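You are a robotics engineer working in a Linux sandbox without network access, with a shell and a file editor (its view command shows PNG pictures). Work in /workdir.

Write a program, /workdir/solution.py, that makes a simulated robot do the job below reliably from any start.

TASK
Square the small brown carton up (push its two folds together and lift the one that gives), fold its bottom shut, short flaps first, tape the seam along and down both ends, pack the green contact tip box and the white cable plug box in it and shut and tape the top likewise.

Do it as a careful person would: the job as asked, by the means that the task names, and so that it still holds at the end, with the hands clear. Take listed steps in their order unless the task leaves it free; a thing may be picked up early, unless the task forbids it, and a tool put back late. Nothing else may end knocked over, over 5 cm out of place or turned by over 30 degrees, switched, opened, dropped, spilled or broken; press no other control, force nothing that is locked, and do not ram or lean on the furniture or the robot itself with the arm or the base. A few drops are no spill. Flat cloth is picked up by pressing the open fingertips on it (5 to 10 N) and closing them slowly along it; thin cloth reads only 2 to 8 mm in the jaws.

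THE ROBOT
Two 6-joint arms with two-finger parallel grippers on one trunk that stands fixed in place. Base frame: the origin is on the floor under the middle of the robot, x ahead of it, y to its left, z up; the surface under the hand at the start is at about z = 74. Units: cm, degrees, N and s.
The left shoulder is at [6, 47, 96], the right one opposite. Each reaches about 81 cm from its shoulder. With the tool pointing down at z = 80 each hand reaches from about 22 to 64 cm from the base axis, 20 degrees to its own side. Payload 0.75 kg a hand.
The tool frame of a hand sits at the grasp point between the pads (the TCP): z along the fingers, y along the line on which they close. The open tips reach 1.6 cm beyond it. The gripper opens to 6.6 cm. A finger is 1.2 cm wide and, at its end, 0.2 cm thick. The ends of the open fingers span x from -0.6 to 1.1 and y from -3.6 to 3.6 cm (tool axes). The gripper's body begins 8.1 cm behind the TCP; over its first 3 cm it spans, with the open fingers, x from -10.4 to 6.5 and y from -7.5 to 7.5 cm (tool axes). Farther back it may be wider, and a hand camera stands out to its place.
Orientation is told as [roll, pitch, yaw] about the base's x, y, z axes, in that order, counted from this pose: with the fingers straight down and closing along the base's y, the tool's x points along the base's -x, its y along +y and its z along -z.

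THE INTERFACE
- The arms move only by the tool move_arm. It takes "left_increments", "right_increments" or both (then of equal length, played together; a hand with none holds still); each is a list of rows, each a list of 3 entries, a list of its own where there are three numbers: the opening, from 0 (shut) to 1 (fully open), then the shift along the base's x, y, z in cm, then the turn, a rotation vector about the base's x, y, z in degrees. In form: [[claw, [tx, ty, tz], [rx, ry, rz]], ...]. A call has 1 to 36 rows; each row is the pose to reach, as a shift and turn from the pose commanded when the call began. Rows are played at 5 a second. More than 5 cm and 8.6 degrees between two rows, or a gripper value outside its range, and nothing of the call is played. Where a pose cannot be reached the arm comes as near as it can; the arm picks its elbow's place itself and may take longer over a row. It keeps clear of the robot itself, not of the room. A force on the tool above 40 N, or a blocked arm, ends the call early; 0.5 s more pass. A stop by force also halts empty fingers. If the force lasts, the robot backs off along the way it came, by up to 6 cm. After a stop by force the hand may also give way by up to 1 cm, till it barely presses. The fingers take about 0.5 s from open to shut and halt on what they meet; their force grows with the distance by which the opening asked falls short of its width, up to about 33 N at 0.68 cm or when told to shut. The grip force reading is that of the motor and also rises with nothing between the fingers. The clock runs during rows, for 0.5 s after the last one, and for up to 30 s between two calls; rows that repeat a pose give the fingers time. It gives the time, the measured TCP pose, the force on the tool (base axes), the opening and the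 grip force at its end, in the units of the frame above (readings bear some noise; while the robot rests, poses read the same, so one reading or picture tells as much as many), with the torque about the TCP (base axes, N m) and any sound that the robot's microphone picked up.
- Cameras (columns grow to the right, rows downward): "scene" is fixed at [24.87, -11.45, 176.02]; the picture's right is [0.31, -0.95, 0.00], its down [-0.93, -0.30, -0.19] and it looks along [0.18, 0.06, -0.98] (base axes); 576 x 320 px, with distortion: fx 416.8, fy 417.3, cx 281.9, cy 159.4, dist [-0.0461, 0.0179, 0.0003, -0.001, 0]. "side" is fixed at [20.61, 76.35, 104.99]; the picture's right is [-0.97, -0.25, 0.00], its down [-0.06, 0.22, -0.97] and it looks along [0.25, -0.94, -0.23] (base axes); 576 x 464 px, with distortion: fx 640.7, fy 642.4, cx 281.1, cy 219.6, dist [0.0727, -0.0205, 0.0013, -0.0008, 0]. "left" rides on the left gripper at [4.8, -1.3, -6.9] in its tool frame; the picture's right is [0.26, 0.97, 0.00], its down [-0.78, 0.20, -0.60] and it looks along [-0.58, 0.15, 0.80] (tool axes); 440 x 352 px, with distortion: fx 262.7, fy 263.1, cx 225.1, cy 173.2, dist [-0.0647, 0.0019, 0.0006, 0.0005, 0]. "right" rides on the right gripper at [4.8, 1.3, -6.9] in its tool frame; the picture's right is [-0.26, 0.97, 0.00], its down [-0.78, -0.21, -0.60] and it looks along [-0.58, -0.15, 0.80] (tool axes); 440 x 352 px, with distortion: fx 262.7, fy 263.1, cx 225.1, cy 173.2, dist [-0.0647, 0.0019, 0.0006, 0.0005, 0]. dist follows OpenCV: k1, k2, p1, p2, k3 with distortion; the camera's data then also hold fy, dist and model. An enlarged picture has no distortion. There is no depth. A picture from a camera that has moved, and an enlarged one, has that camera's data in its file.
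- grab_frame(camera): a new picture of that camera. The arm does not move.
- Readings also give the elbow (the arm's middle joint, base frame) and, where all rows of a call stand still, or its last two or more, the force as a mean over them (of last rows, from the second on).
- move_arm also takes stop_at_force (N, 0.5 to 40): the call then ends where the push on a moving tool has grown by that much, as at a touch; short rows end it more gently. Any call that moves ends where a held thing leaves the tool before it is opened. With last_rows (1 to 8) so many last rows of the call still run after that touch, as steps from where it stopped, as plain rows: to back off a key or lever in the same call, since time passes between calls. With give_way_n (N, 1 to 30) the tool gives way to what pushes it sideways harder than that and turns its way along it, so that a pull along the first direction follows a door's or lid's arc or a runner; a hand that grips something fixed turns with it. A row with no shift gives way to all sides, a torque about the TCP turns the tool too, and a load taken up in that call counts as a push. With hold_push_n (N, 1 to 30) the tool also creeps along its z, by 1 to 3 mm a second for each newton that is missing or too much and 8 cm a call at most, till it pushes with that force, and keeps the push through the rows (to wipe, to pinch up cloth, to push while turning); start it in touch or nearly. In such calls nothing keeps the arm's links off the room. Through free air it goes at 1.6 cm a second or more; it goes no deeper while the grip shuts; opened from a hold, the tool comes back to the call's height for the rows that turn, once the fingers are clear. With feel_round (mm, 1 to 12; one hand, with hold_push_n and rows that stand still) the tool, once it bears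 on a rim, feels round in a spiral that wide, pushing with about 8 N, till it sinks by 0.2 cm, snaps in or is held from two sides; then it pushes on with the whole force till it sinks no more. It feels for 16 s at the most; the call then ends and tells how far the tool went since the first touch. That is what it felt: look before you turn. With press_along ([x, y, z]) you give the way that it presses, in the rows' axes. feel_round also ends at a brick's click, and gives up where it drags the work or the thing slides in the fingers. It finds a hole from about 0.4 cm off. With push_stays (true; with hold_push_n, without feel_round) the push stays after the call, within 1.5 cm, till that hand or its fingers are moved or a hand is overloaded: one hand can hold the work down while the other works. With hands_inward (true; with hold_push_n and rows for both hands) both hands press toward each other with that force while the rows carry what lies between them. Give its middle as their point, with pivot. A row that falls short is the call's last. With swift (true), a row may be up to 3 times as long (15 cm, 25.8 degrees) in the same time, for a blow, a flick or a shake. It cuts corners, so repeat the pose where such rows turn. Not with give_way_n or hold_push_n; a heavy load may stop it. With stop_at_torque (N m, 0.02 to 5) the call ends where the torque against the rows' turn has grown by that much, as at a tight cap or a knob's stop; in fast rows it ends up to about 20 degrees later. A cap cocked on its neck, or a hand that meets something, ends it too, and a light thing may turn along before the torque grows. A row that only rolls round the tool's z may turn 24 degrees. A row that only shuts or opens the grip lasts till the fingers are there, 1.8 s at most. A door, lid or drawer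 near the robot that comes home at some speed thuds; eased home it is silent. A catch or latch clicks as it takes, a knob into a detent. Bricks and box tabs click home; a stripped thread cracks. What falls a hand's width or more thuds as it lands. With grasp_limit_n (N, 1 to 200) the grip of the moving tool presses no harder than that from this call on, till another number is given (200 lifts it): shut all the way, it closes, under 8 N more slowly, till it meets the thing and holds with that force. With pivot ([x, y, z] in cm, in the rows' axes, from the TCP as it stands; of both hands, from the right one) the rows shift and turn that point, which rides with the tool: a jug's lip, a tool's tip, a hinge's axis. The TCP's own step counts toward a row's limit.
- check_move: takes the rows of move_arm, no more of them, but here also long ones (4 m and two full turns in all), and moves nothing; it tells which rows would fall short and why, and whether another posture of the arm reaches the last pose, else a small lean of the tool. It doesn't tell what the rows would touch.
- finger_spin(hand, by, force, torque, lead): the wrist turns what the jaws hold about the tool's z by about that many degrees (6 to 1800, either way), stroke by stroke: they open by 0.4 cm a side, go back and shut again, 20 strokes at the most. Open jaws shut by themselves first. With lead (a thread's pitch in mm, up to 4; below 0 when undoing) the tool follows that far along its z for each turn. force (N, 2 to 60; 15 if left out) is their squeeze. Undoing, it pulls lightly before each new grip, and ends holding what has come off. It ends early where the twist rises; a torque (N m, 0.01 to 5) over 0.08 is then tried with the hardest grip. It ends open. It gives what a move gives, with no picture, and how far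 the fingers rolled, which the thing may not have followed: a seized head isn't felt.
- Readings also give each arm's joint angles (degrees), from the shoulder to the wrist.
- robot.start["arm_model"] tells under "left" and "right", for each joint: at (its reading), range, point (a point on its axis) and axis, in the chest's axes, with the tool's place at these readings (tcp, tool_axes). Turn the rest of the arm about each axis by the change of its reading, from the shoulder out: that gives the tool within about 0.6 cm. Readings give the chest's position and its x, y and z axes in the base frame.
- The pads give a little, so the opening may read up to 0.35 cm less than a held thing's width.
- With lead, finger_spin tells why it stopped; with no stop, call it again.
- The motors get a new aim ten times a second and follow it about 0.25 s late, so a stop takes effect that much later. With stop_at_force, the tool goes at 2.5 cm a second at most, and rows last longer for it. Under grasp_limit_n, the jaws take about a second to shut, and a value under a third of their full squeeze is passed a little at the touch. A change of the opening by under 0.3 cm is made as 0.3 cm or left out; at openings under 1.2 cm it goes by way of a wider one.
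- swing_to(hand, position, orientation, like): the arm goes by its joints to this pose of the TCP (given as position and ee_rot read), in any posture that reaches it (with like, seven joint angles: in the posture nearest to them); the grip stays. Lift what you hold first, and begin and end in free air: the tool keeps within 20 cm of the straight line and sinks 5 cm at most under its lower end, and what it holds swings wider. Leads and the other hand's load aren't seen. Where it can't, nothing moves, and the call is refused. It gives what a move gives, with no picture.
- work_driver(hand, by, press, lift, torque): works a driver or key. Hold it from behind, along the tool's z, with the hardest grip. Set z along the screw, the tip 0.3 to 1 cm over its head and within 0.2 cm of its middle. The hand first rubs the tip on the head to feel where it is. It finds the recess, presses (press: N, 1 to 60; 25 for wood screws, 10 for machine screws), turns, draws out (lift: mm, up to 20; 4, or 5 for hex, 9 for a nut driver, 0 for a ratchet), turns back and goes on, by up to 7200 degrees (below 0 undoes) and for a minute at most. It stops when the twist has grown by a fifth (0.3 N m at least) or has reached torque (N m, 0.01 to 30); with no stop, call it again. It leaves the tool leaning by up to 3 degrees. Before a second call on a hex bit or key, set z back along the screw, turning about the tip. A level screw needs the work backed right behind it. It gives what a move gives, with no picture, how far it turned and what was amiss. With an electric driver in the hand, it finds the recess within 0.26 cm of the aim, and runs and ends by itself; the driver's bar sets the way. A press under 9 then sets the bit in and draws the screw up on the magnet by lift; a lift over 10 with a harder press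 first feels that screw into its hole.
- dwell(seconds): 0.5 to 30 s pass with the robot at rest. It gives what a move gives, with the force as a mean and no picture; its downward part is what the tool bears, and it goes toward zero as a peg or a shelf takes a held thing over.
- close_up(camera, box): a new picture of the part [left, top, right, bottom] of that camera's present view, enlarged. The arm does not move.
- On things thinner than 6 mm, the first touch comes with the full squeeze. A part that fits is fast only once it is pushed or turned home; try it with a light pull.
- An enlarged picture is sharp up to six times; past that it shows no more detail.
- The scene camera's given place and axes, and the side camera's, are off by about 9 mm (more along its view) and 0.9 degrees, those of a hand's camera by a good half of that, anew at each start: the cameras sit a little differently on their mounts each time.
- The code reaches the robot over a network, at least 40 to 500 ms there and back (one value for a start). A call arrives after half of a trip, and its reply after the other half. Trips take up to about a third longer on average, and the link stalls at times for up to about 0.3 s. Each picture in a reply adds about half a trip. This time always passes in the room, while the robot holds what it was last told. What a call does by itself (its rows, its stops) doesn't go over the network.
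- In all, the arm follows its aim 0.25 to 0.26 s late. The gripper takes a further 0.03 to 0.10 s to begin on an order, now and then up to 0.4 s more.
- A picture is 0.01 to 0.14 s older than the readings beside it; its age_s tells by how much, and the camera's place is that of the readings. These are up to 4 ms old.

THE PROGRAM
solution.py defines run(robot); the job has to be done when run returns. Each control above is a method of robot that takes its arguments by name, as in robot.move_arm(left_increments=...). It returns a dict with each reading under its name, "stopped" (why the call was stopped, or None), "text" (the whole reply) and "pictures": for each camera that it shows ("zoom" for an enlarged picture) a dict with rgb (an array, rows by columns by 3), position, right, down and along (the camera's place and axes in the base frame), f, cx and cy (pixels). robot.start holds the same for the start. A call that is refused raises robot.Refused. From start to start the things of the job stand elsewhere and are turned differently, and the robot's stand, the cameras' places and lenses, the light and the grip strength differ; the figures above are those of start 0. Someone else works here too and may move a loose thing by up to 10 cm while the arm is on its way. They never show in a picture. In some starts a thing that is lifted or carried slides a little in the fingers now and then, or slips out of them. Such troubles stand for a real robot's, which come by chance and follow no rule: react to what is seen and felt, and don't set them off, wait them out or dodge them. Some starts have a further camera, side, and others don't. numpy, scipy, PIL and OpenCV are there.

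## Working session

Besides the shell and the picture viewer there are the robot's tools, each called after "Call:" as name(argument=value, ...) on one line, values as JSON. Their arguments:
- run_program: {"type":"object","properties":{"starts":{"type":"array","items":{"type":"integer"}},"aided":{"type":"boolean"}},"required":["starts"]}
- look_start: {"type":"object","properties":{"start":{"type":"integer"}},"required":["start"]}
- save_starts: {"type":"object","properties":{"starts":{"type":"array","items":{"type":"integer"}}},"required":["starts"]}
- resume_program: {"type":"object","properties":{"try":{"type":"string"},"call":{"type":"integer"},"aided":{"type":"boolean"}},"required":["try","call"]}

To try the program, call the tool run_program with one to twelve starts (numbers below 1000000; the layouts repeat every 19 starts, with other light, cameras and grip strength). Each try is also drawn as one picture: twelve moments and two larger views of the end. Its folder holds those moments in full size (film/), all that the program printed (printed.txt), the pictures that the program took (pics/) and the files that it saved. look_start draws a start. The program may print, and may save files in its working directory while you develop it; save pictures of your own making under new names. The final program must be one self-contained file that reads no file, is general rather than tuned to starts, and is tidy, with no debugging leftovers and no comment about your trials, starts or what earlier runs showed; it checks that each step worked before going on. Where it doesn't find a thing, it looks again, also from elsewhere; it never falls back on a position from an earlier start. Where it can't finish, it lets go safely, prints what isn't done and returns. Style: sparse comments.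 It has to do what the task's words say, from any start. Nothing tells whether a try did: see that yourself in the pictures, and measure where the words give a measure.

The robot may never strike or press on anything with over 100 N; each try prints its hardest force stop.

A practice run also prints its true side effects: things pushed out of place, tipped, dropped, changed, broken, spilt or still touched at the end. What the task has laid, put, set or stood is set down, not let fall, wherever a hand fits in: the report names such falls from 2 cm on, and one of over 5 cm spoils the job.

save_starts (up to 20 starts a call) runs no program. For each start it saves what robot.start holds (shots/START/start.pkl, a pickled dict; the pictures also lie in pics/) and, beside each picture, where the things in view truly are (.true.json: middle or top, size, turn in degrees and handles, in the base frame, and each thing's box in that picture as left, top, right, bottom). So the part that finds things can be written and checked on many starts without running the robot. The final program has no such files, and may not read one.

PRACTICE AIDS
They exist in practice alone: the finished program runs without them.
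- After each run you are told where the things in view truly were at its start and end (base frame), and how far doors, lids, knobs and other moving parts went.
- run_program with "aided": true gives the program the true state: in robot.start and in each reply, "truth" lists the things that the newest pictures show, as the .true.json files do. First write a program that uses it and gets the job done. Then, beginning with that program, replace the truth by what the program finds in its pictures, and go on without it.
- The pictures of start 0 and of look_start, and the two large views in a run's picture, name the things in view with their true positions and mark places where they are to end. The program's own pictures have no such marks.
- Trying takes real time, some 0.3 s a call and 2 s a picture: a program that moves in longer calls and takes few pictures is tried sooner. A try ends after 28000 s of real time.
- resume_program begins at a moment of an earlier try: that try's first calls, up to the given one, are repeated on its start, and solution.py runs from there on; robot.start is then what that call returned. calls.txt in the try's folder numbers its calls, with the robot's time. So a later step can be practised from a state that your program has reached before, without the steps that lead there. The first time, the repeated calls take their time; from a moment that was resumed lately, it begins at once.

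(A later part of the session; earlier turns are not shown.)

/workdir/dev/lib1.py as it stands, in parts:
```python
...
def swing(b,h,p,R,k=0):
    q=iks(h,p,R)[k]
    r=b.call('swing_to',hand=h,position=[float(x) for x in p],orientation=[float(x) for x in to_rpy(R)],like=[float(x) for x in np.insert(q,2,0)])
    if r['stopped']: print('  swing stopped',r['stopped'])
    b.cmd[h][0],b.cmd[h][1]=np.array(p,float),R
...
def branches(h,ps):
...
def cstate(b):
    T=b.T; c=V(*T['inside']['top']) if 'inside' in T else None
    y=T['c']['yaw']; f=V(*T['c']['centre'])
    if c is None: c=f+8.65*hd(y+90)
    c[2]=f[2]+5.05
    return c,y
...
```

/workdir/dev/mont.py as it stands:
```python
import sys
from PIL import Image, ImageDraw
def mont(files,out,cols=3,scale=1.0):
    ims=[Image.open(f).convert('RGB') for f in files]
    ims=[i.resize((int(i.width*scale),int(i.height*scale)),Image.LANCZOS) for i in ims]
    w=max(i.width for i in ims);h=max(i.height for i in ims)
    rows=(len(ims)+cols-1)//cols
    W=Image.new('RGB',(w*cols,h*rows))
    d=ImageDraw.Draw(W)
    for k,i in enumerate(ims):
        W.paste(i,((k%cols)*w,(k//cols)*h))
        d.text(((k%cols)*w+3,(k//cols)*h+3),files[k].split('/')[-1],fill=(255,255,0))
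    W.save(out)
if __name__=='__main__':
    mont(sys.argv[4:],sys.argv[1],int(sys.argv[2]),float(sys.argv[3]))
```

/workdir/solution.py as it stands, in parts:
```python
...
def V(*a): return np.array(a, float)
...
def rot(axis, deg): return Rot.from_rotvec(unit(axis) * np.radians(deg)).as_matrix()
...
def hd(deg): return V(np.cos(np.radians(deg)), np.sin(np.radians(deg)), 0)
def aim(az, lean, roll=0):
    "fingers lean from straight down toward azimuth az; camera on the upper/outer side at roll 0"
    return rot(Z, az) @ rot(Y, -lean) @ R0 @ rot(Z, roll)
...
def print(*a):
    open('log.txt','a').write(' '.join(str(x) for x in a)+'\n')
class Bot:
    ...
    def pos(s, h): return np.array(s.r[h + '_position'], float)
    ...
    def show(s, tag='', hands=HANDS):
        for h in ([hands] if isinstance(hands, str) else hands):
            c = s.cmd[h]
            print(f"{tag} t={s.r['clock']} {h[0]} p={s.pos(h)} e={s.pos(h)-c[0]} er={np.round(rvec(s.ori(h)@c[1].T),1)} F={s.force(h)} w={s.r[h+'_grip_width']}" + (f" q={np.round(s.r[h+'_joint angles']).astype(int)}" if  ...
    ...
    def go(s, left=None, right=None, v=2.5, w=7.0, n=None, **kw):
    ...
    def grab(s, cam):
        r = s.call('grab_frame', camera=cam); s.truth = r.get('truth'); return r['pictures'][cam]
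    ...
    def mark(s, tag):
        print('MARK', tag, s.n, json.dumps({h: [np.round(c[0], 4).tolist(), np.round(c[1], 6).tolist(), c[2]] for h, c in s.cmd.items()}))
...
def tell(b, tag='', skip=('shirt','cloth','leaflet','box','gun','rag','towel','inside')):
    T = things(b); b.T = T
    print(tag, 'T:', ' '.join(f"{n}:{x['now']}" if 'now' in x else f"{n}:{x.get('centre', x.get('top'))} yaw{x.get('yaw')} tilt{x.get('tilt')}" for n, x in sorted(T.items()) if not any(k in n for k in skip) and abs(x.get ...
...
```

```bash
cd /workdir; cat dev/lib1.py; cat dev/k.py; cat dev/mk.sh; cat dev/last.sh; ls dev; ls runs 2>/dev/null | head -50
```

```text
def gun(p,s,phi,al=36,pu=-8.8):
    "tool pose for roller centre p, travel s; phi = top-surface normal angle in gun frame (-45: handle leads)"
    Rg=aim(0,al); pg=V(pu-10.35,-2.8+6.1,-0.4)
    w=np.cross(Z,s); Gm=rot(w,-phi)@np.column_stack([-Z,-s,w])
    return (p+Gm@pg,Gm@Rg,0)
GS=('B','T','W','shirt','cloth','box','leaflet','inside')
def iks(h,p,R):
    q=ik(h,p,R)
    if q is None: return []
    o=q.copy(); o[3]+=180; o[4]*=-1; o[5]+=180; o[[3,5]]=(o[[3,5]]+180)%360-180
    return [x for x in (q,o) if (x>LIM[:,0]).all() and (x<LIM[:,1]).all()]
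def swing(b,h,p,R,k=0):
    q=iks(h,p,R)[k]
    r=b.call('swing_to',hand=h,position=[float(x) for x in p],orientation=[float(x) for x in to_rpy(R)],like=[float(x) for x in np.insert(q,2,0)])
    if r['stopped']: print('  swing stopped',r['stopped'])
    b.cmd[h][0],b.cmd[h][1]=np.array(p,float),R
def dense(ps,v=2.0,w=5.0):
    o=[ps[0][:2]]
    for A,B in zip(ps,ps[1:]):
        d=Rot.from_matrix(B[1]@A[1].T).as_rotvec(); m=max(1,int(np.ceil(max(np.linalg.norm(B[0]-A[0])/v,np.degrees(np.linalg.norm(d))/w))))
        o+=[(A[0]+(B[0]-A[0])*i/m,Rot.from_rotvec(d*i/m).as_matrix()@A[1]) for i in range(1,m+1)]
    return o
def branches(h,ps):
    ps=dense(ps); out=[]
    for k,q in enumerate(iks(h,*ps[0])):
        Q=[q]
        for p,R in ps[1:]:
            q=ik(h,p,R,q)
            if q is None: break
            Q.append(q)
        else:
            Q=np.array(Q); m=min((Q-LIM[:,0]).min(),(LIM[:,1]-Q).min())
            out.append((round(m),round(np.abs(Q[:,4]).min()),k,Q))
    return sorted(out,key=lambda t:-t[0])
def clamp(c,a,ang,half=12.2,ka=30,off=V(0,0,0),g=1):
    az=np.degrees(np.arctan2(a[1],a[0])); M=rot(-a,ang); o={}
    for h,s in (('left',-1),('right',1)):
        R=M@aim(az+(180 if s>0 else 0),90-ka); o[h]=(c+M@off+s*a*half-1.6*R[:,2],R,g)
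    return o
def pinch(c,a,ang,d=11.3,lean=72,g=0,half=11.9,dz=0):
    az=np.degrees(np.arctan2(a[1],a[0]))+90; M=rot(-a,ang)
    return {h:(c+M@(-hd(az)*d+Z*dz)+s*a*half,M@aim(az,lean),g) for h,s in (('left',-1),('right',1))}
def both(W): return {h:[w[h] for w in W] for h in HANDS}
def pinch(c,a,ang,r=6.3,lean=72,g=0,sp=20,dz=0,roll=0,back=0):
    az=np.degrees(np.arctan2(a[1],a[0]))+90; M=rot(-a,ang); o={}
    for h,s in (('left',-1),('right',1)):
        f=az+s*sp; R=aim(f,lean,roll)
        o[h]=(c+M@(-hd(az)*5+s*a*11.9-hd(f)*r+Z*dz-R[:,2]*back),M@R,g)
    return o
def flapgrip(c,M,psi=30,r=7.2,g=0,back=0,s=1,dy=0):
    "carton centre c, M = turn from lying pose (tube along +x, bottom at -x)"
    R=frame(V(np.cos(np.radians(psi)),s*np.sin(np.radians(psi)),0),x=-s*Y)
    return (c+M@(V(-5-r,dy,8.7)-R[:,2]*back),M@R,g)
def cstate(b):
    T=b.T; c=V(*T['inside']['top']) if 'inside' in T else None
    y=T['c']['yaw']; f=V(*T['c']['centre'])
    if c is None: c=f+8.65*hd(y+90)
    c[2]=f[2]+5.05
    return c,y
def gunpath(c,az,p0=3,p1=-52,dn=5):
    s=hd(az); E=12.3
    P=[(-E-4,-dn,p0),(-E-1.2,-dn,p0),(-E-1.2,0,p0),(-E,1.2,p0),(-E+6,1.2,-20),(-E+14,1.2,-40),(E,1.2,p1),(E+1.2,0,p1),(E+1.2,-dn,p1),(E+1.2,-dn,-20)]
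    return [gun(c+s*a+Z*z,s,ph) for a,z,ph in P]
import builtins
exec(open('/workdir/dev/lib0.py').read()); exec(open('/workdir/dev/lib1.py').read())
print=builtins.print
def I(h,p,R,tag=''): print(tag,h[0],np.round(p,1),[np.round(q).astype(int).tolist() for q in iks(h,np.array(p,float),R)])
def B(h,ps,tag=''):
    r=branches(h,ps)
    if not r: print(tag,h[0],'none')
    for m,s,k,Q in r: print(tag,h[0],'margin',m,'minq5',s,'k',k,np.round(Q[0]).astype(int),np.round(Q[-1]).astype(int))
#!/bin/bash
# mk.sh [run tag] < body
cd /workdir
{ cat dev/lib0.py; [ -f dev/lib1.py ] && cat dev/lib1.py
if [ -n "$1" ]; then python3 - $1 $2 <<'P'
import sys,glob,json
d=glob.glob(f'runs/{sys.argv[1]}*')[0]
l=[x for x in open(d+'/log.txt') if x.startswith('MARK '+sys.argv[2]+' ')][-1].split(' ',3)
print('CMD =',l[3]); print('N0 =',l[2]); sys.stderr.write(f'resume {d} call {l[2]}\n')
st=d.split('start')[-1].split('_')[0]
cams={c:json.load(open(f'shots/{int(st)}/pics/000_{c}.json')) for c in ('scene','side')}
print('CAMS =',cams)
P
else echo "CMD=None; N0=0; CAMS=None"; fi
cat /dev/fd/3; } 3<&0 > solution.py; python3 -c "import ast;ast.parse(open('solution.py').read())"
#!/bin/bash
# usage: last.sh cols scale [run]
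cd /workdir; d=${3:-$(ls -d runs/*/ | sort -V | tail -1)}; echo $d; date +%T; cat $d/log.txt | sed -E "s/^(MARK [^ ]+ [0-9]+).*/\1/" | cut -c1-${W:-230} | tail -${N:-70}; tail -8 $d/printed.txt
f=$(ls $d/pics/*.png | grep -v /000_ | tail -${P:-12}); [ -n "$f" ] && python3 dev/mont.py m1.png ${1:-3} ${2:-0.8} $f
k.py
last.sh
lib0.py
lib1.py
mk.sh
mont.py
off.py
002_start0
003_start7
004_start0
005_start0
006_start17
007_start17
008_start17
009_start17
010_start14
011_start0
012_start0
013_start0
014_start0
015_start0
016_start0
017_start0
018_start0
019_start0
020_start0
021_start0
022_start0
023_start0
024_start0
025_start0
```

```bash
cd /workdir; for r in 017 020 022 023 025; do echo "=== $r"; sed -n '/^CAMS/,$p' runs/${r}_start0/solution.py | tail -n +2; done; cat dev/off.py
```

```text
=== 017
def run(robot):
    b=Bot(robot)
    a=hd(-87); u=hd(3); C=V(47.4,-6.5,74); FL=C-12*a; H=C+12*a
    b.go(left=[(V(33,20,92),),(V(33,35,100),)])
    p0=b.cmd['right'][0]
    def arc(t): t=np.radians(t); return 17*(a*np.cos(t)+Z*np.sin(t))
    for t in (110,125,140,150):
        b.go(right=(p0+arc(t)-arc(93)+Z*1.0,),v=0.8); b.show(t,'right')
        b.grab('side'); tell(b)
    b.mark('over')
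    for t in (130,110,90):
        b.go(right=(p0+arc(t)-arc(93)+Z*4.0+a*1,),v=0.8); b.show(t,'right')
        b.grab('side'); tell(b)
    b.go(right=(b.pos('right')+V(0,-8,4),),v=0.5); b.grab('side'); tell(b,'rel2')
=== 020
NOCMD=True; N0=76
def cpose(b):
    T=b.T; f=T['c']; y=f['yaw']; return V(*f['centre']),y
def run(robot):
    b=Bot(robot)
    c0=V(47.7,-5,82.85); M0=rot(Z,2); c1=V(41,-4,92)
    b.go(right=(b.pos('right')+V(-4,-6,8),))
    p,R,g=flapgrip(c0,M0,back=6)
    W=[flapgrip(c0,M0)]+[flapgrip(c0+(c1-c0)*V(t/90,t/90,min(1,t/30)),rot(Z,2-t*2/90)@rot(Y,t)) for t in range(10,91,10)]
    k=branches('right',[(p+V(0,-10,10),R),(p,R)]+W)[0][2]
    swing(b,'right',p+V(0,-10,10),R,k)
    b.go(right=[(p,R,1),flapgrip(c0,M0,g=1)],v=1.5)
    b.go(right=flapgrip(c0,M0,g=0),n=3)
    b.go(right=W[1:])
    b.go(right=flapgrip(V(41,-4,87.3),rot(Y,90)),v=0.8); b.show('down','right')
    b.go(right=(None,None,0.6),n=3)
    b.go(right=[(b.cmd['right'][0]+V(0,-3,6),),(V(42,-28,105),)])
    b.grab('scene'); tell(b); T=b.T
    for n in T:
        if 'W' in n or n[-1]=='B': print(n,T[n]['centre'],T[n].get('pivot'),T[n].get('axis'))
    b.mark('up')
    s={'left':-1,'right':1}
    c=V(*T['inside']['top']); a=hd(T['c']['yaw']); c[2]=92.6
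    def tip(h,d,z,lean):
        R=aim(T['c']['yaw']+(180 if h=='right' else 0),lean); return (c+s[h]*a*(11.9-d)+Z*z-1.6*R[:,2],R,0)
    path=[(-6,12,40),(-3,5.5,40),(3.5,4.2,40),(4.7,0.5,40),(4.2,-2.5,35),(3.2,-4.5,33)]
    for h in HANDS:
        ps=[tip(h,*x) for x in path]; r=branches(h,ps); print([x[:3] for x in r]); swing(b,h,*ps[0][:2],r[0][2])
    for x in path[1:]:
        b.go(left=tip('left',*x),right=tip('right',*x),v=1.0); b.show(x); b.grab('scene'); tell(b)
    b.grab('side')
    b.go(left=tip('left',-3,6,40),right=tip('right',-3,6,40),v=1.5); b.grab('scene'); tell(b); b.grab('side')
    b.mark('short')
=== 022
def run(robot):
    b=Bot(robot)
    b.go(left=(b.pos('left')+V(0,5,5),),right=(b.pos('right')+V(0,-2,10),))
    b.grab('scene'); tell(b); c,y=cstate(b); a=hd(y); u=hd(y+90); print(c,y)
    Hn=c+8.55*u
    def A(phi,g,back=0,dz=0):
        M=rot(a,phi); R=aim(y,75)
        return (Hn+M@(-9.3*a+Z*6-R[:,2]*back)+Z*dz,M@R,g)
    print(A(30,0)[0]-A(0,0)[0])
    def Bp(s,z):
        R=rot(u,10)@aim(y+90+180,0); return (c-3.5*u+s*a+Z*z-1.6*R[:,2],R,0)
    print(Bp(0,0)[1][:,2])
    ps=[A(0,1,7),A(0,1),A(20,0),A(45,0)]; r=branches('left',ps); print([x[:3] for x in r]); swing(b,'left',*ps[0][:2],r[0][2])
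    ps=[Bp(0,12),Bp(-5.5,4),Bp(-5.5,-1),Bp(5.5,-1)]; r=branches('right',ps); print([x[:3] for x in r]); swing(b,'right',*ps[0][:2],r[0][2])
    b.go(left=[A(0,0.7,7),A(0,0.7)]); b.go(left=A(0,0),n=3); b.show('pinch','left'); b.grab('side'); tell(b)
    b.go(left=A(25,0,dz=-1),w=4); b.show('twist','left'); b.grab('side'); tell(b)
    b.mark('twist')
    b.go(right=[Bp(-5.5,5),Bp(-5.5,-1.7)],v=1.5); b.show('X'); b.grab('side'); tell(b)
    b.go(right=[Bp(-5.5,5),Bp(5.5,5)],v=1.5); b.grab('side'); tell(b)
    b.go(right=[Bp(5.5,-1.7)],v=1.5); b.show('Y'); b.grab('side'); tell(b)
    b.go(left=A(40,0,dz=-1),w=4); b.show('twist','left'); b.grab('side'); tell(b)
    b.go(right=[Bp(5.5,12)],v=1.5); b.grab('scene'); tell(b)
    b.mark('ratchet')
=== 023
def run(robot):
    b=Bot(robot)
    c=V(39.6,-5.2,92.65); y=-95; a=hd(y); u=hd(y+90)
    Hn=c+8.55*u
    def A(phi,g,back=0,dz=0):
        M=rot(a,phi); R=aim(y,75)
        return (Hn+M@(-9.3*a+Z*6-R[:,2]*back)+Z*dz,M@R,g)
    b.go(right=(b.pos('right')+V(-3,-8,2),))
    b.go(left=[A(55,0,dz=-.5),A(72,0)],w=4); b.show('twist','left'); b.grab('scene'); tell(b)
    b.go(left=A(40,0),w=4); b.go(left=A(40,0.3),n=2); b.go(left=[A(40,0.3,7),(V(44,22,104),aim(-60,50),1)]); b.grab('scene'); tell(b)
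    c,y=cstate(b); c[2]=87.6
    def Q(c,yaw,g,up=0): 
        R=aim(yaw+90+180-90+180,0); return (c+hd(yaw-90)*8.7+Z*(12.2+up),R,g)
    c1=V(41,-10,90.5)
    W=[Q(c,y,0.6,6),Q(c,y,0.6)]; W2=[Q(c+Z*3,y,0)]+[Q(c+Z*3+(c1-c-Z*3)*t,y*(1-t),0) for t in np.linspace(.1,1,10)]
    r=branches('right',W+W2); print([x[:3] for x in r]); swing(b,'right',*W[0][:2],r[0][2])
    b.go(right=W); b.go(right=(None,None,0),n=3); b.go(right=W2)
    b.go(right=Q(V(41,-10,87.6),0,0),v=0.8); b.go(right=(None,None,0.6),n=3)
    b.go(right=[(b.cmd['right'][0]+V(0,0,6),),(V(40,-32,105),)])
    b.grab('scene'); tell(b); c,y=cstate(b); print(c,y)
    b.mark('yawed')
    f=hd(y); l=hd(y+90)
    def tip(d,z,lean=50):
        R=aim(y+90,lean); return (c+3*f-l*(8.4-d)+Z*z-1.6*R[:,2],R,0)
    def Lh(t,up=0,r=6.8):
        R=aim(y-45,50,180); t=np.radians(t); T1=c-2*f+l*(8.5-r*np.sin(t))+Z*(r*np.cos(t)+up+0.3)
        return (T1-3.45*hd(y+45)-1.6*R[:,2],R,1)
    ps=[Lh(20,5),Lh(20),Lh(50),Lh(90,-2)]; r=branches('left',ps); print([x[:3] for x in r]); swing(b,'left',*ps[0][:2],r[0][2])
    path=[(-6,12),(-3,6),(2,5.5),(4,4.2),(5.3,2),(5.5,0),(5.5,-1)]
    ps=[tip(*x) for x in path]; r=branches('right',ps); print([x[:3] for x in r]); swing(b,'right',*ps[0][:2],r[0][2])
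    Ls=[Lh(20,5),Lh(20),Lh(28),Lh(35),Lh(45),Lh(55),Lh(60)]
    for x,L in zip(path[1:],Ls[1:]):
        b.go(right=tip(*x),left=L,v=1.0); b.show(x); b.grab('scene'); tell(b)
    b.go(left=[Lh(75),Lh(90),Lh(90,-2)],v=1); b.show('L'); b.grab('side'); tell(b)
    b.go(right=tip(-6,10)); b.grab('scene'); tell(b); b.grab('side')
    b.mark('shut')
=== 025
def run(robot):
    b=Bot(robot)
    c=V(39.6,-5.2,92.65); y=-95
    def A(h,c,y,phi,g,back=0,dz=0,lean=75):
        if h=='right': y+=180
        a=hd(y); u=hd(y+90); M=rot(a,phi); R=aim(y,lean)
        return (c+8.55*u+M@(-9.3*a+Z*6-R[:,2]*back)+Z*dz,M@R,g)
    b.go(right=[(b.pos('right')+V(0,-10,2),),(b.pos('right')+V(0,-22,2),)])
    c2=V(40.2,-6.5,92.65); y2=-92; c1=V(43,-10,92.65); y1=-45
    ts=np.linspace(0,1,8)
    ps=[A('right',c2,y2,0,.7,7,lean=65),A('right',c2,y2,0,.7,lean=65)]+[A('right',c2,y2,t,0,lean=65) for t in (20,40,55,72,50,35)]+[A('right',c2+(c1-c2)*t,y2+(y1-y2)*t,35,0,lean=65) for t in ts]
    r=branches('right',ps); print([x[:3] for x in r]); swing(b,'right',*ps[0][:2],r[0][2])
    b.go(right=ps[:2]); b.go(right=(None,None,0),n=3)
    b.go(right=ps[2:6],left=[A('left',c,y,t,0) for t in (40,50,60,72)],w=4); b.show('twist'); b.grab('scene'); tell(b)
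    b.go(right=ps[6:],left=[A('left',c,y,t,0) for t in (50,35)]+[A('left',c+(c1-c)*t,y+(y1-y)*t,35,0) for t in ts],w=4); b.show('yaw'); b.grab('scene'); tell(b)
    b.go(right=(None,None,0.3),left=(None,None,0.3),n=2)
    b.go(right=A('right',c1,y1,35,.3,6,lean=65),left=A('left',c1,y1,35,.3,6)); b.go(right=(b.cmd['right'][0]+V(-3,-6,5),),left=(b.cmd['left'][0]+V(3,8,5),))
    b.grab('scene'); tell(b); c,y=cstate(b); print(c,y)
    b.mark('yawed')
    f=hd(y); l=hd(y+90)
    def Rh(t,up=0,r=6.2):
        R=aim(y+90,45); t=np.radians(t); return (c-l*(8.5-r*np.sin(t))+Z*(r*np.cos(t)+up+0.3)-1.6*R[:,2],R,0)
    def Lh(t,up=0,r=6.2,g=0):
        R=aim(y-50,50,180); t=np.radians(t); T1=c+0*f+l*(8.5-r*np.sin(t))+Z*(r*np.cos(t)+up+0.3)
        return (T1-g*3.3*hd(y+40)-1.6*R[:,2],R,g)
    ts=[(5,5),(10,0),(30,0),(45,0),(60,0),(75,0),(90,0),(90,-2)]
    for h,F in (('left',Lh),('right',Rh)):
        ps=[F(*t) for t in ts]; r=branches(h,ps); print([x[:3] for x in r]); swing(b,h,*ps[0][:2],r[0][2])
    b.go(left=[Lh(*t) for t in ts],right=[Rh(*t) for t in ts],v=1); b.show('fold'); b.grab('scene'); tell(b)
    b.go(left=[Lh(90,1),Lh(90,1,6.2,1),Lh(90,-2,6.2,1)],v=1); b.show('L'); b.grab('scene'); tell(b)
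    b.go(right=Rh(0,5)); b.grab('scene'); tell(b); b.grab('side')
    b.mark('shut')
import sys; sys.path.insert(0,'/workdir/dev')
from lib0 import *
from builtins import print
from PIL import Image
def load(f):
    p=json.load(open(f.replace('.png','.json')))
    p={k:(np.array(v) if isinstance(v,list) else v) for k,v in p.items()}
    p['rgb']=np.array(Image.open(f).convert('RGB')); return p
def ortho(p,O,u,v,w,h,s):
    U,W=np.meshgrid((np.arange(int(w*s))+.5)/s-w/2,h/2-(np.arange(int(h*s))+.5)/s)
    q=project(p,O+U[...,None]*u+W[...,None]*v).astype(np.float32)
    return cv2.remap(p['rgb'],q[...,0],q[...,1],cv2.INTER_CUBIC)
def grid(im,w,h,s,step=1):
    im=im.copy()
    for x in range(-int(w/2),int(w/2)+1,step):
        for y in range(-int(h/2),int(h/2)+1,step):
            cv2.circle(im,(int((x+w/2)*s),int((h/2-y)*s)),2 if x%5==0 and y%5==0 else 1,(255,255,255) if x%5==0 or y%5==0 else (0,0,0),-1)
        if x%5==0: cv2.putText(im,str(x),(int((x+w/2)*s),12),0,0.4,(255,255,0))
    for y in range(-int(h/2),int(h/2)+1):
        if y%5==0: cv2.putText(im,str(y),(0,int((h/2-y)*s)),0,0.4,(255,255,0))
    return im
def ray(p,uv):
    uv=np.asarray(uv,float); x=(uv[...,0]-p['cx'])/p['f']; y=(uv[...,1]-p['cy'])/p.get('fy',p['f'])
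    if p.get('dist') is not None:
        k=p['dist']; x0,y0=x,y
        for _ in range(8):
            r2=x*x+y*y; a=1+k[0]*r2+k[1]*r2*r2
            x,y=(x0-2*k[2]*x*y-k[3]*(r2+2*x*x))/a,(y0-k[2]*(r2+2*y*y)-2*k[3]*x*y)/a
    return x[...,None]*p['right']+y[...,None]*p['down']+p['along']
def onz(p,uv,z):
    d=ray(p,uv); return p['position']+d*((z-p['position'][2])/d[...,2])[...,None]
```

View /workdir/start0/pics/000_scene.png

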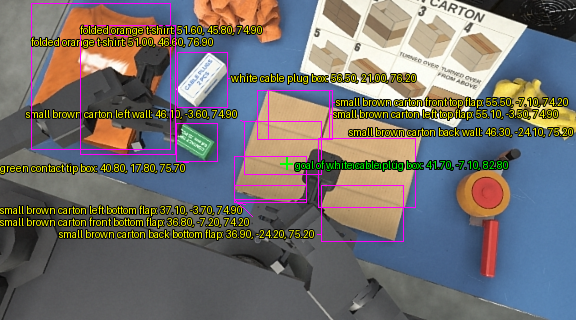

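View /workdir/start0/pics/000_side.png

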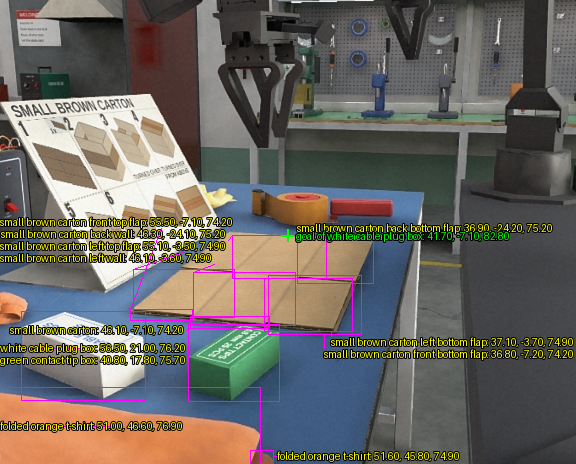

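```bash
cd /workdir; ls pics runs/002_start0/pics runs/003_start7/pics runs/006_start17/pics runs/007_start17/pics runs/008_start17/pics runs/009_start17/pics| head -120; cat shots/0/pics/000_scene.true.json | head -c 5000
```

```text
pics:

runs/002_start0/pics:
000_left.json
000_left.png
000_right.json
000_right.png
000_scene.json
000_scene.png
000_side.json
000_side.png
002_scene.json
002_scene.png
003_zoom.json
003_zoom.png
004_zoom.json
004_zoom.png
005_zoom.json
005_zoom.png
006_zoom.json
006_zoom.png
007_zoom.json
007_zoom.png
008_zoom.json
008_zoom.png

runs/003_start7/pics:
000_left.json
000_left.png
000_right.json
000_right.png
000_scene.json
000_scene.png
000_side.json
000_side.png
002_right.json
002_right.png
003_scene.json
003_scene.png
005_right.json
005_right.png
006_zoom.json
006_zoom.png
009_right.json
009_right.png
011_right.json
011_right.png
014_right.json
014_right.png
017_zoom.json
017_zoom.png
018_zoom.json
018_zoom.png
019_zoom.json
019_zoom.png
020_zoom.json
020_zoom.png

runs/006_start17/pics:
000_left.json
000_left.png
000_right.json
000_right.png
000_scene.json
000_scene.png
000_side.json
000_side.png
005_zoom.json
005_zoom.png
008_zoom.json
008_zoom.png
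012_side.json
012_side.png
013_right.json
013_right.png

runs/007_start17/pics:
014_right.json
014_right.png
018_zoom.json
018_zoom.png
025_zoom.json
025_zoom.png
028_zoom.json
028_zoom.png
032_zoom.json
032_zoom.png
034_zoom.json
034_zoom.png
037_zoom.json
037_zoom.png

runs/008_start17/pics:
015_right.json
015_right.png
023_zoom.json
023_zoom.png
026_zoom.json
026_zoom.png
030_zoom.json
030_zoom.png
033_zoom.json
033_zoom.png
035_zoom.json
035_zoom.png

runs/009_start17/pics:
024_zoom.json
024_zoom.png
031_zoom.json
031_zoom.png
034_zoom.json
034_zoom.png
037_zoom.json
037_zoom.png
040_zoom.json
040_zoom.png
044_zoom.json
044_zoom.png
{"time_s": 0.0, "things": [{"name": "small brown carton", "centre": [46.1, -7.1, 74.2], "size": [24.0, 10.1, 0.4], "yaw": -90.0, "tilt": 0, "foot_top_z": [74.0, 74.3]}, {"name": "green contact tip box", "centre": [40.8, 17.8, 75.7], "size": [10.0, 5.0, 3.5], "yaw": 77.0, "tilt": 0, "foot_top_z": [74.0, 77.5], "box": [176, 123, 217, 161]}, {"name": "small brown carton inside", "top": [41.7, -7.1, 82.8], "size": [22.8, 15.8], "yaw": -90.0}, {"name": "white cable plug box", "centre": [56.5, 21.0, 76.2], "size": [12.5, 5.5, 4.5], "yaw": -20.0, "tilt": 0, "foot_top_z": [74.0, 78.5], "box": [177, 52, 227, 107]}, {"name": "small brown carton left bottom flap", "centre": [37.1, -3.7, 74.9], "handles": [[33.7, -6.4, 75.0]], "moves": "turns", "axis": [0.01, -1.0, 0.03], "pivot": [41.4, -3.6, 74.9], "now": 0.0, "shut_open": [90.0, 0.0], "box": [234, 156, 306, 202]}, {"name": "small brown carton left wall", "centre": [46.1, -3.6, 74.9], "moves": "turns", "axis": [-1.0, -0.01, 0.0], "pivot": [46.2, -12.1, 75.0], "now": 2.0, "shut_open": [90.0, 0.0], "box": [244, 121, 321, 174]}, {"name": "small brown carton front bottom flap", "centre": [36.8, -7.2, 74.2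], "handles": [[33.3, -3.3, 74.2]], "moves": "turns", "axis": [-0.01, 1.0, 0.0], "pivot": [41.1, -7.2, 74.2], "now": 0.0, "shut_open": [90.0, 0.0], "box": [234, 185, 306, 199]}, {"name": "small brown carton back bottom flap", "centre": [36.9, -24.2, 75.2], "handles": [[33.4, -28.1, 75.2]], "moves": "turns", "axis": [0.01, -1.0, 0.0], "pivot": [41.2, -24.1, 75.2], "now": 0.0, "shut_open": [90.0, 0.0], "box": [321, 185, 403, 241]}, {"name": "small brown carton left top flap", "centre": [55.1, -3.5, 74.9], "handles": [[58.6, -3.5, 74.9]], "moves": "turns", "axis": [-0.01, 1.0, -0.03], "pivot": [50.8, -3.6, 74.9], "now": 0.0, "shut_open": [90.0, 0.0], "box": [257, 90, 329, 139]}, {"name": "folded orange t-shirt", "centre": [51.0, 46.6, 76.9], "size": [28.6, 37.2, 2.0], "yaw": -89.0, "tilt": 0, "foot_top_z": [76.0, 77.9], "box": [31, 3, 170, 149]}, {"name": "folded orange t-shirt", "centre": [51.6, 45.8, 74.9], "size": [28.6, 37.2, 2.0], "yaw": -91.0, "tilt": 0, "foot_top_z": [73.6, 76.2], "box": [80, 25, 175, 154]}, {"name": "small brown carton back wall", "centre": [46.3, -24.1, 75.2], "moves": "turns", "axis": [-1.0, -0.01, 0.0], "pivot": [46.3, -36.1, 75.0], "now": 178.0, "shut_open": [90.0, 0.0], "box": [318, 138, 415, 207]}, {"name": "small brown carton front top flap", "centre": [55.5, -7.1, 74.2], "handles": [[59.0, -7.0, 74.2]], "moves": "turns", "axis": [0.01, -1.0, 0.0], "pivot": [51.2, -7.1, 74.2], "now": 0.0, "shut_open": [90.0, 0.0], "box": [268, 90, 332, 139]}]}
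```

```bash
cd /workdir; python3 dev/mont.py m1.png 3 0.8 runs/002_start0/pics/00[3-8]_zoom.png;  python3 dev/mont.py m2.png 2 1.0 runs/003_start7/pics/0{17,18,19,20}_zoom.png
```

```text
(no output)
```

View /workdir/m1.png

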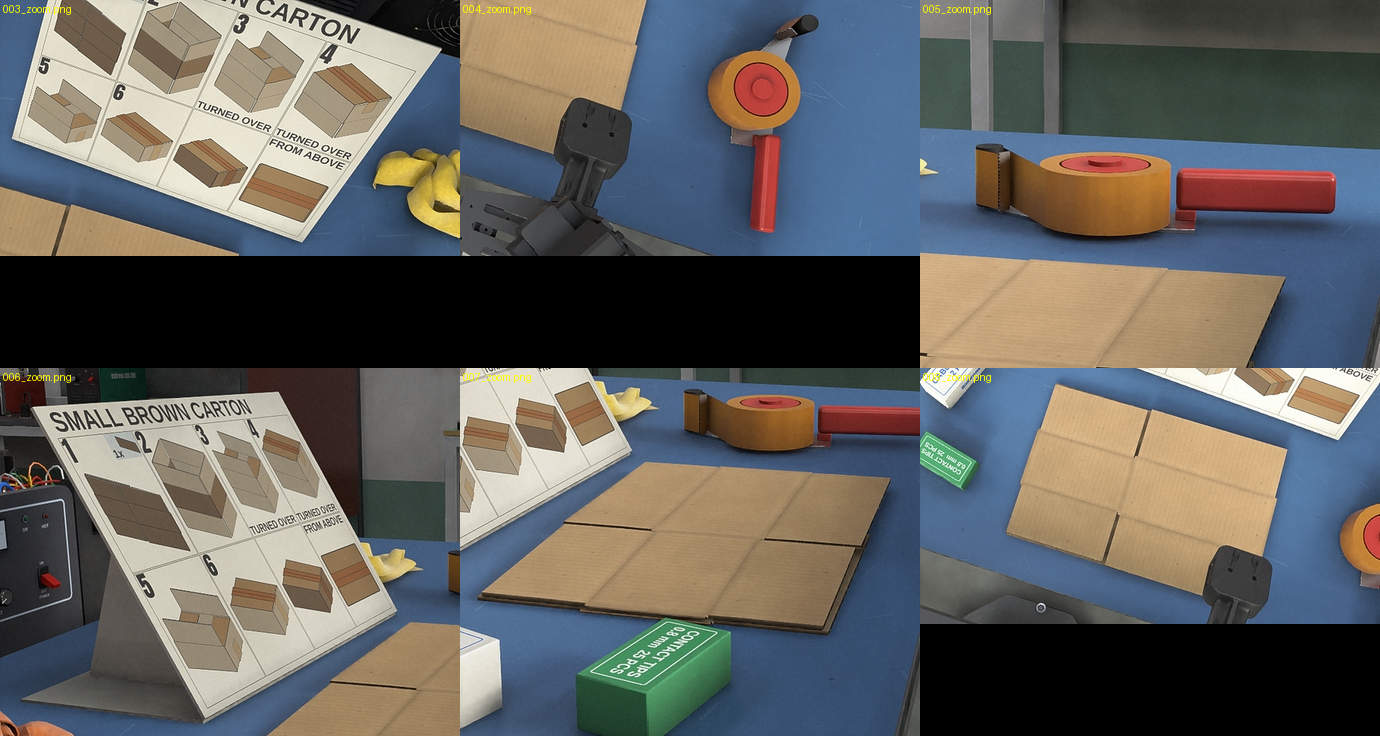

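View /workdir/m2.png

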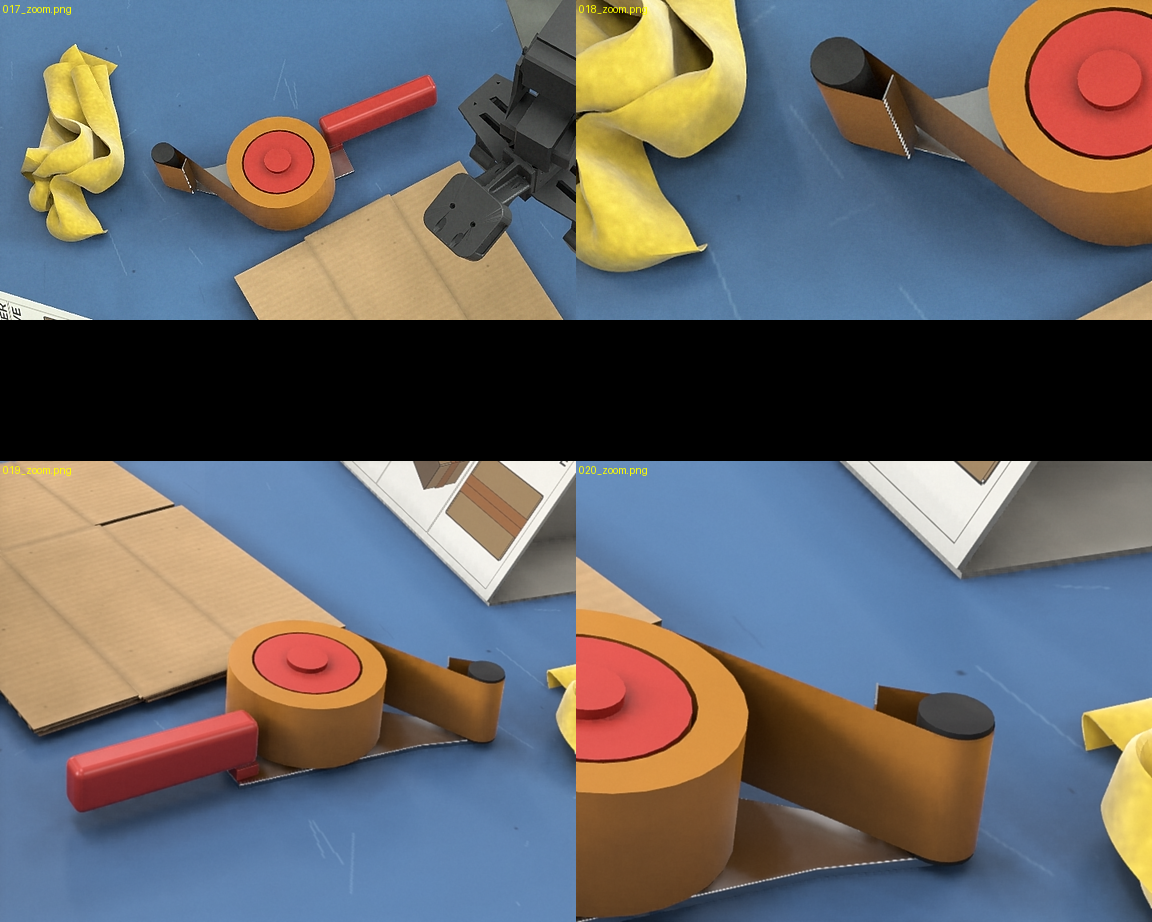

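```bash
cd /workdir; sed -n '/^def run/,$p' runs/006_start17/solution.py; cat >> dev/lib1.py <<'E'
def gun(p,s,phi,al=40,pu=-8.8,roll=180):
    Rg=aim(0,al,roll); pg=V(pu-10.35,-2.8+6.1,-0.4)
    w=np.cross(Z,s); Gm=rot(w,-phi)@np.column_stack([-Z,-s,w])
    return (p+Gm@pg,Gm@Rg,0)
def sw(b,h,ps,tag=''):
    r=branches(h,ps); print(tag,h,[x[:3] for x in r]); swing(b,h,*ps[0][:2],r[0][2])
E
dev/mk.sh 025 yawed <<'E'
def run(robot):
    b=Bot(robot)
    b.grab('scene'); tell(b); c,y=cstate(b); print(c,y)
    f=hd(y); l=hd(y+90)
    def Rh(t,up=0,r=6.5):
        R=aim(y+90,45); t=np.radians(t); return (c+5*f-l*(8.5-r*np.sin(t))+Z*(r*np.cos(t)+up+0.3)-1.6*R[:,2],R,0)
    def Lh(t,up=0,r=6.2,s=-3):
        R=aim(y,45); t=np.radians(t); T1=c+s*f+l*(8.5-r*np.sin(t))+Z*(r*np.cos(t)+up+0.3)
        return (T1-3.45*l-1.6*R[:,2],R,1)
    tr=[(0,6),(0,0),(30,0),(50,0),(70,0),(85,0),(90,-1),(90,-1),(90,-1)]
    tl=[(10,8),(10,2),(25,0),(30,0),(40,0),(55,0),(70,0,5.8),(85,0,5.3),(90,-2.5,5.1)]
    b.go(right=(b.pos('right')+V(-5,-8,6),))
    sw(b,'left',[Lh(*t) for t in tl]); sw(b,'right',[Rh(*t) for t in tr])
    for i in (0,3,6):
        b.go(left=[Lh(*t) for t in tl[i:i+3]],right=[Rh(*t) for t in tr[i:i+3]],v=1); b.show('fold'); b.grab('scene'); tell(b); b.grab('side')
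    b.go(right=[Rh(90,3),Rh(0,5)]); b.show('off'); b.grab('scene'); tell(b); b.grab('side')
    b.mark('shut')
E
```

```text
def run(robot):
    b=Bot(robot); b.showq=True
    Hc=V(42.5,-57.4,76.9); u=hd(-10); v=hd(80)
    G=np.column_stack([u,v,Z]); O=Hc+G@V(12.8,2.8,0)   # roll centre
    al=15
    R=aim(-10,al); P=Hc+u*4.0+Z*(-0.9)
    b.go(right=(P+Z*12,R,1))
    b.go(right=(P,R,1)); b.show('at','right')
    b.go(right=(P,R,0),n=4); b.show('shut','right')
    b.zoom_at('side',O-u*4,40); tell(b,skip=('B','T','W','shirt'))
    b.go(right=(P+Z*10,R,0),v=1); b.show('up','right')
    b.zoom_at('side',O-u*4+Z*6,40); tell(b,skip=('B','T','W','shirt'))
    roller=O+G@V(10.35,-6.1,0)
    Rg=G.T@R; pg=G.T@(P-roller)
    def gun(p,s,phi):
        w=np.cross(Z,s); Gm=rot(w,0)@np.column_stack([-Z,-s,w]); Gm=rot(w,-phi)@Gm
        return (p+Gm@pg,Gm@Rg,0)
    s=hd(135)
    print(gun(V(50,-28,85),s,-30))
    b.go(right=(P+Z*30,R,0))
    b.go(right=gun(V(50,-32,86),s,-20),w=5); b.show('over','right')
    b.grab('side'); tell(b,skip=('B','T','W','shirt'))
    b.grab('right')
    b.mark('held')resume runs/025_start0 call 132
```

Call:
resume_program(try="025_start0", call=132, aided=true)

```text
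start 0: the program ran to its end; ended at 189 s after 16 calls; force stops 0; side effects: sp carton front bottom is still touched; picture: runs/026_start0/film.png
truly, at the start (base frame, cm): small brown carton middle [46.1, -7.1, 74.2], turned -90.0 degrees; green contact tip box middle [40.8, 17.8, 75.7], turned 77.0 degrees; small brown carton inside top [41.7, -7.1, 82.8], turned -90.0 degrees; white cable plug box middle [56.5, 21.0, 76.2], turned -20.0 degrees; small brown carton left bottom flap middle [37.1, -3.7, 74.9], turned to 0.0 degrees (shut 90.0, open 0.0); small brown carton left wall middle [46.1, -3.6, 74.9], turned to 2.0 degrees (shut 90.0, open 0.0); small brown carton front bottom flap middle [36.8, -7.2, 74.2], turned to 0.0 degrees (shut 90.0, open 0.0); small brown carton back bottom flap middle [36.9, -24.2, 75.2], turned to 0.0 degrees (shut 90.0, open 0.0); small brown carton left top flap middle [55.1, -3.5, 74.9], turned to 0.0 degrees (shut 90.0, open 0.0); folded orange t-shirt middle [51.0, 46.6, 76.9], turned -89.0 degrees; folded orange t-shirt middle [51.6, 45.8, 74.9], turned -91.0 degrees; small brown carton back wall middle [46.3, -24.1, 75.2], turned to 178.0 degrees (shut 90.0, open 0.0); small brown carton front top flap middle [55.5, -7.1, 74.2], turned to 0.0 degrees (shut 90.0, open 0.0)
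truly, at the end (base frame, cm): small brown carton middle [38.1, -9.3, 87.6], turned -119.0 degrees; green contact tip box middle [40.7, 18.8, 75.7], turned 79.0 degrees; small brown carton inside top [45.6, -13.5, 92.1], turned -119.0 degrees; white cable plug box middle [56.5, 21.0, 76.2], turned -20.0 degrees; small brown carton front bottom flap middle [41.8, -11.4, 92.7], turned to 90.3 degrees (shut 90.0, open 0.0); small brown carton left bottom flap middle [49.3, -6.9, 92.3], turned to 90.0 degrees (shut 90.0, open 0.0); small brown carton right bottom flap middle [41.8, -20.7, 92.3], turned to 90.0 degrees (shut 90.0, open 0.0); small brown carton back bottom flap middle [51.1, -17.2, 96.5], turned to 29.8 degrees (shut 90.0, open 0.0); small brown carton left wall middle [51.5, -3.2, 87.6], turned to 88.1 degrees (shut 90.0, open 0.0); small brown carton right wall middle [39.5, -24.4, 87.6], turned to 88.1 degrees (shut 90.0, open 0.0); small brown carton back wall middle [52.9, -18.3, 87.6], turned to 91.9 degrees (shut 90.0, open 0.0); small brown carton front top flap middle [38.4, -9.5, 78.3], turned to 4.9 degrees (shut 90.0, open 0.0); small brown carton left top flap middle [51.5, -3.2, 78.6], turned to -0.0 degrees (shut 90.0, open 0.0); small brown carton right top flap middle [39.5, -24.4, 78.6], turned to -0.1 degrees (shut 90.0, open 0.0); small brown carton back top flap middle [53.0, -18.3, 78.3], turned to -1.2 degrees (shut 90.0, open 0.0); carton leaflet middle [75.2, -23.2, 87.3], turned -93.0 degrees
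truly, parts that move: small brown carton left bottom flap turns from 90 (shut) to 0 (open) degrees: 0 at the start, 0 to 90 on the way, 90 at the end; small brown carton left wall turns from 90 (shut) to 0 (open) degrees: 2 at the start, 2 to 90.7 on the way, 88.1 at the end; small brown carton front bottom flap turns from 90 (shut) to 0 (open) degrees: 0 at the start, -1.3 to 90.3 on the way, 90.3 at the end; small brown carton back bottom flap turns from 90 (shut) to 0 (open) degrees: 0 at the start, 0 to 67.2 on the way, 29.8 at the end; small brown carton left top flap turns from 90 (shut) to 0 (open) degrees: 0 at the start, 0 to 0 on the way, -0 at the end; small brown carton back wall turns from 90 (shut) to 0 (open) degrees: 178 at the start, 89.3 to 178 on the way, 91.9 at the end; small brown carton front top flap turns from 90 (shut) to 0 (open) degrees: 0 at the start, -1.5 to 5 on the way, 4.9 at the end; small brown carton right bottom flap turns from 90 (shut) to 0 (open) degrees: 85.9 at the start, 85.1 to 97.9 on the way, 90 at the end
```

```bash
cd /workdir; P=8 dev/last.sh 4 0.7
```

```text
runs/026_start0/
23:33:52
 T: backB:30.8 backT:-0.8 c:[35.8, -18.3, 87.6] yaw-54.0 tilt90 frontB:29.1 leftB:85.2 leftW:89.9 rightB:85.3 rightW:89.9
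[ 42.8  -13.2   92.65] -54.0
  IK? right (0, 'limit', array([  8.,  49.,  41.,  60., 138., -75.]))
 left [(30, 27, 0)]
 right [(50, 8, 0)]
fold t=182.2 l p=[42.5  -8.28 98.53] e=[ 0.16  0.15 -1.17] er=[1.2 0.9 0. ] F=[ 3.1 -3.7  2.5] w=6.55
fold t=182.2 r p=[ 40.21 -21.35  99.3 ] e=[-0.37 -0.35 -0.41] er=[-0.6  0.4 -0.2] F=[-3.8 -4.7  3. ] w=0.0
 T: backB:30.7 backT:0.7 c:[37.0, -13.0, 87.6] yaw-118.0 tilt90 frontB:60.0 frontT:1.1 leftB:88.1 leftW:89.7 rightB:87.9 rightW:89.7
fold t=184.6 l p=[40.51 -9.74 97.06] e=[ 0.16  0.13 -0.58] er=[0.8 0.6 0.1] F=[ 0.1 -0.3  2.2] w=6.55
fold t=184.6 r p=[ 43.1  -19.24  94.98] e=[-0.09 -0.14  0.33] er=[-0.1 -0.3 -0.3] F=[-4.3 -3.8  7.5] w=0.0
 T: backB:30.7 backT:0.9 c:[38.9, -10.4, 87.6] yaw-118.0 tilt90 frontB:90.2 leftB:90.0 leftW:87.7 rightB:90.0 rightW:87.7
fold t=186.8 l p=[ 40.49 -10.49  94.33] e=[ 0.16 -0.6   2.75] er=[-1.8 -2.5 -1.4] F=[ 1.5 -4.3 15.9] w=6.55
fold t=186.8 r p=[ 43.37 -19.04  93.67] e=[0.16 0.05 0.59] er=[ 0.7 -0.6 -0.1] F=[ 0.7 -1.2  7.3] w=0.0
 T: backB:30.3 backT:-1.3 c:[38.1, -9.3, 87.6] yaw-119.0 tilt90 frontB:90.3 frontT:5.0 leftB:90.0 leftW:88.1 rightB:97.9 rightW:88.1
off t=189.0 l p=[ 40.53 -10.49  94.32] e=[ 0.2  -0.6   2.74] er=[-1.8 -2.8 -1.4] F=[ 1.6 -3.5 18.3] w=6.55
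off t=189.0 r p=[ 38.12 -22.81 104.2 ] e=[ 0.17  0.1  -1.38] er=[-1.   1.4  0.2] F=[ 3.5  2.7 -0.9] w=0.0
 T: backB:29.8 backT:-1.2 c:[38.1, -9.3, 87.6] yaw-119.0 tilt90 frontB:90.3 frontT:4.9 leftB:90.0 leftW:88.1 rightB:90.0 rightW:88.1
MARK shut 148
```

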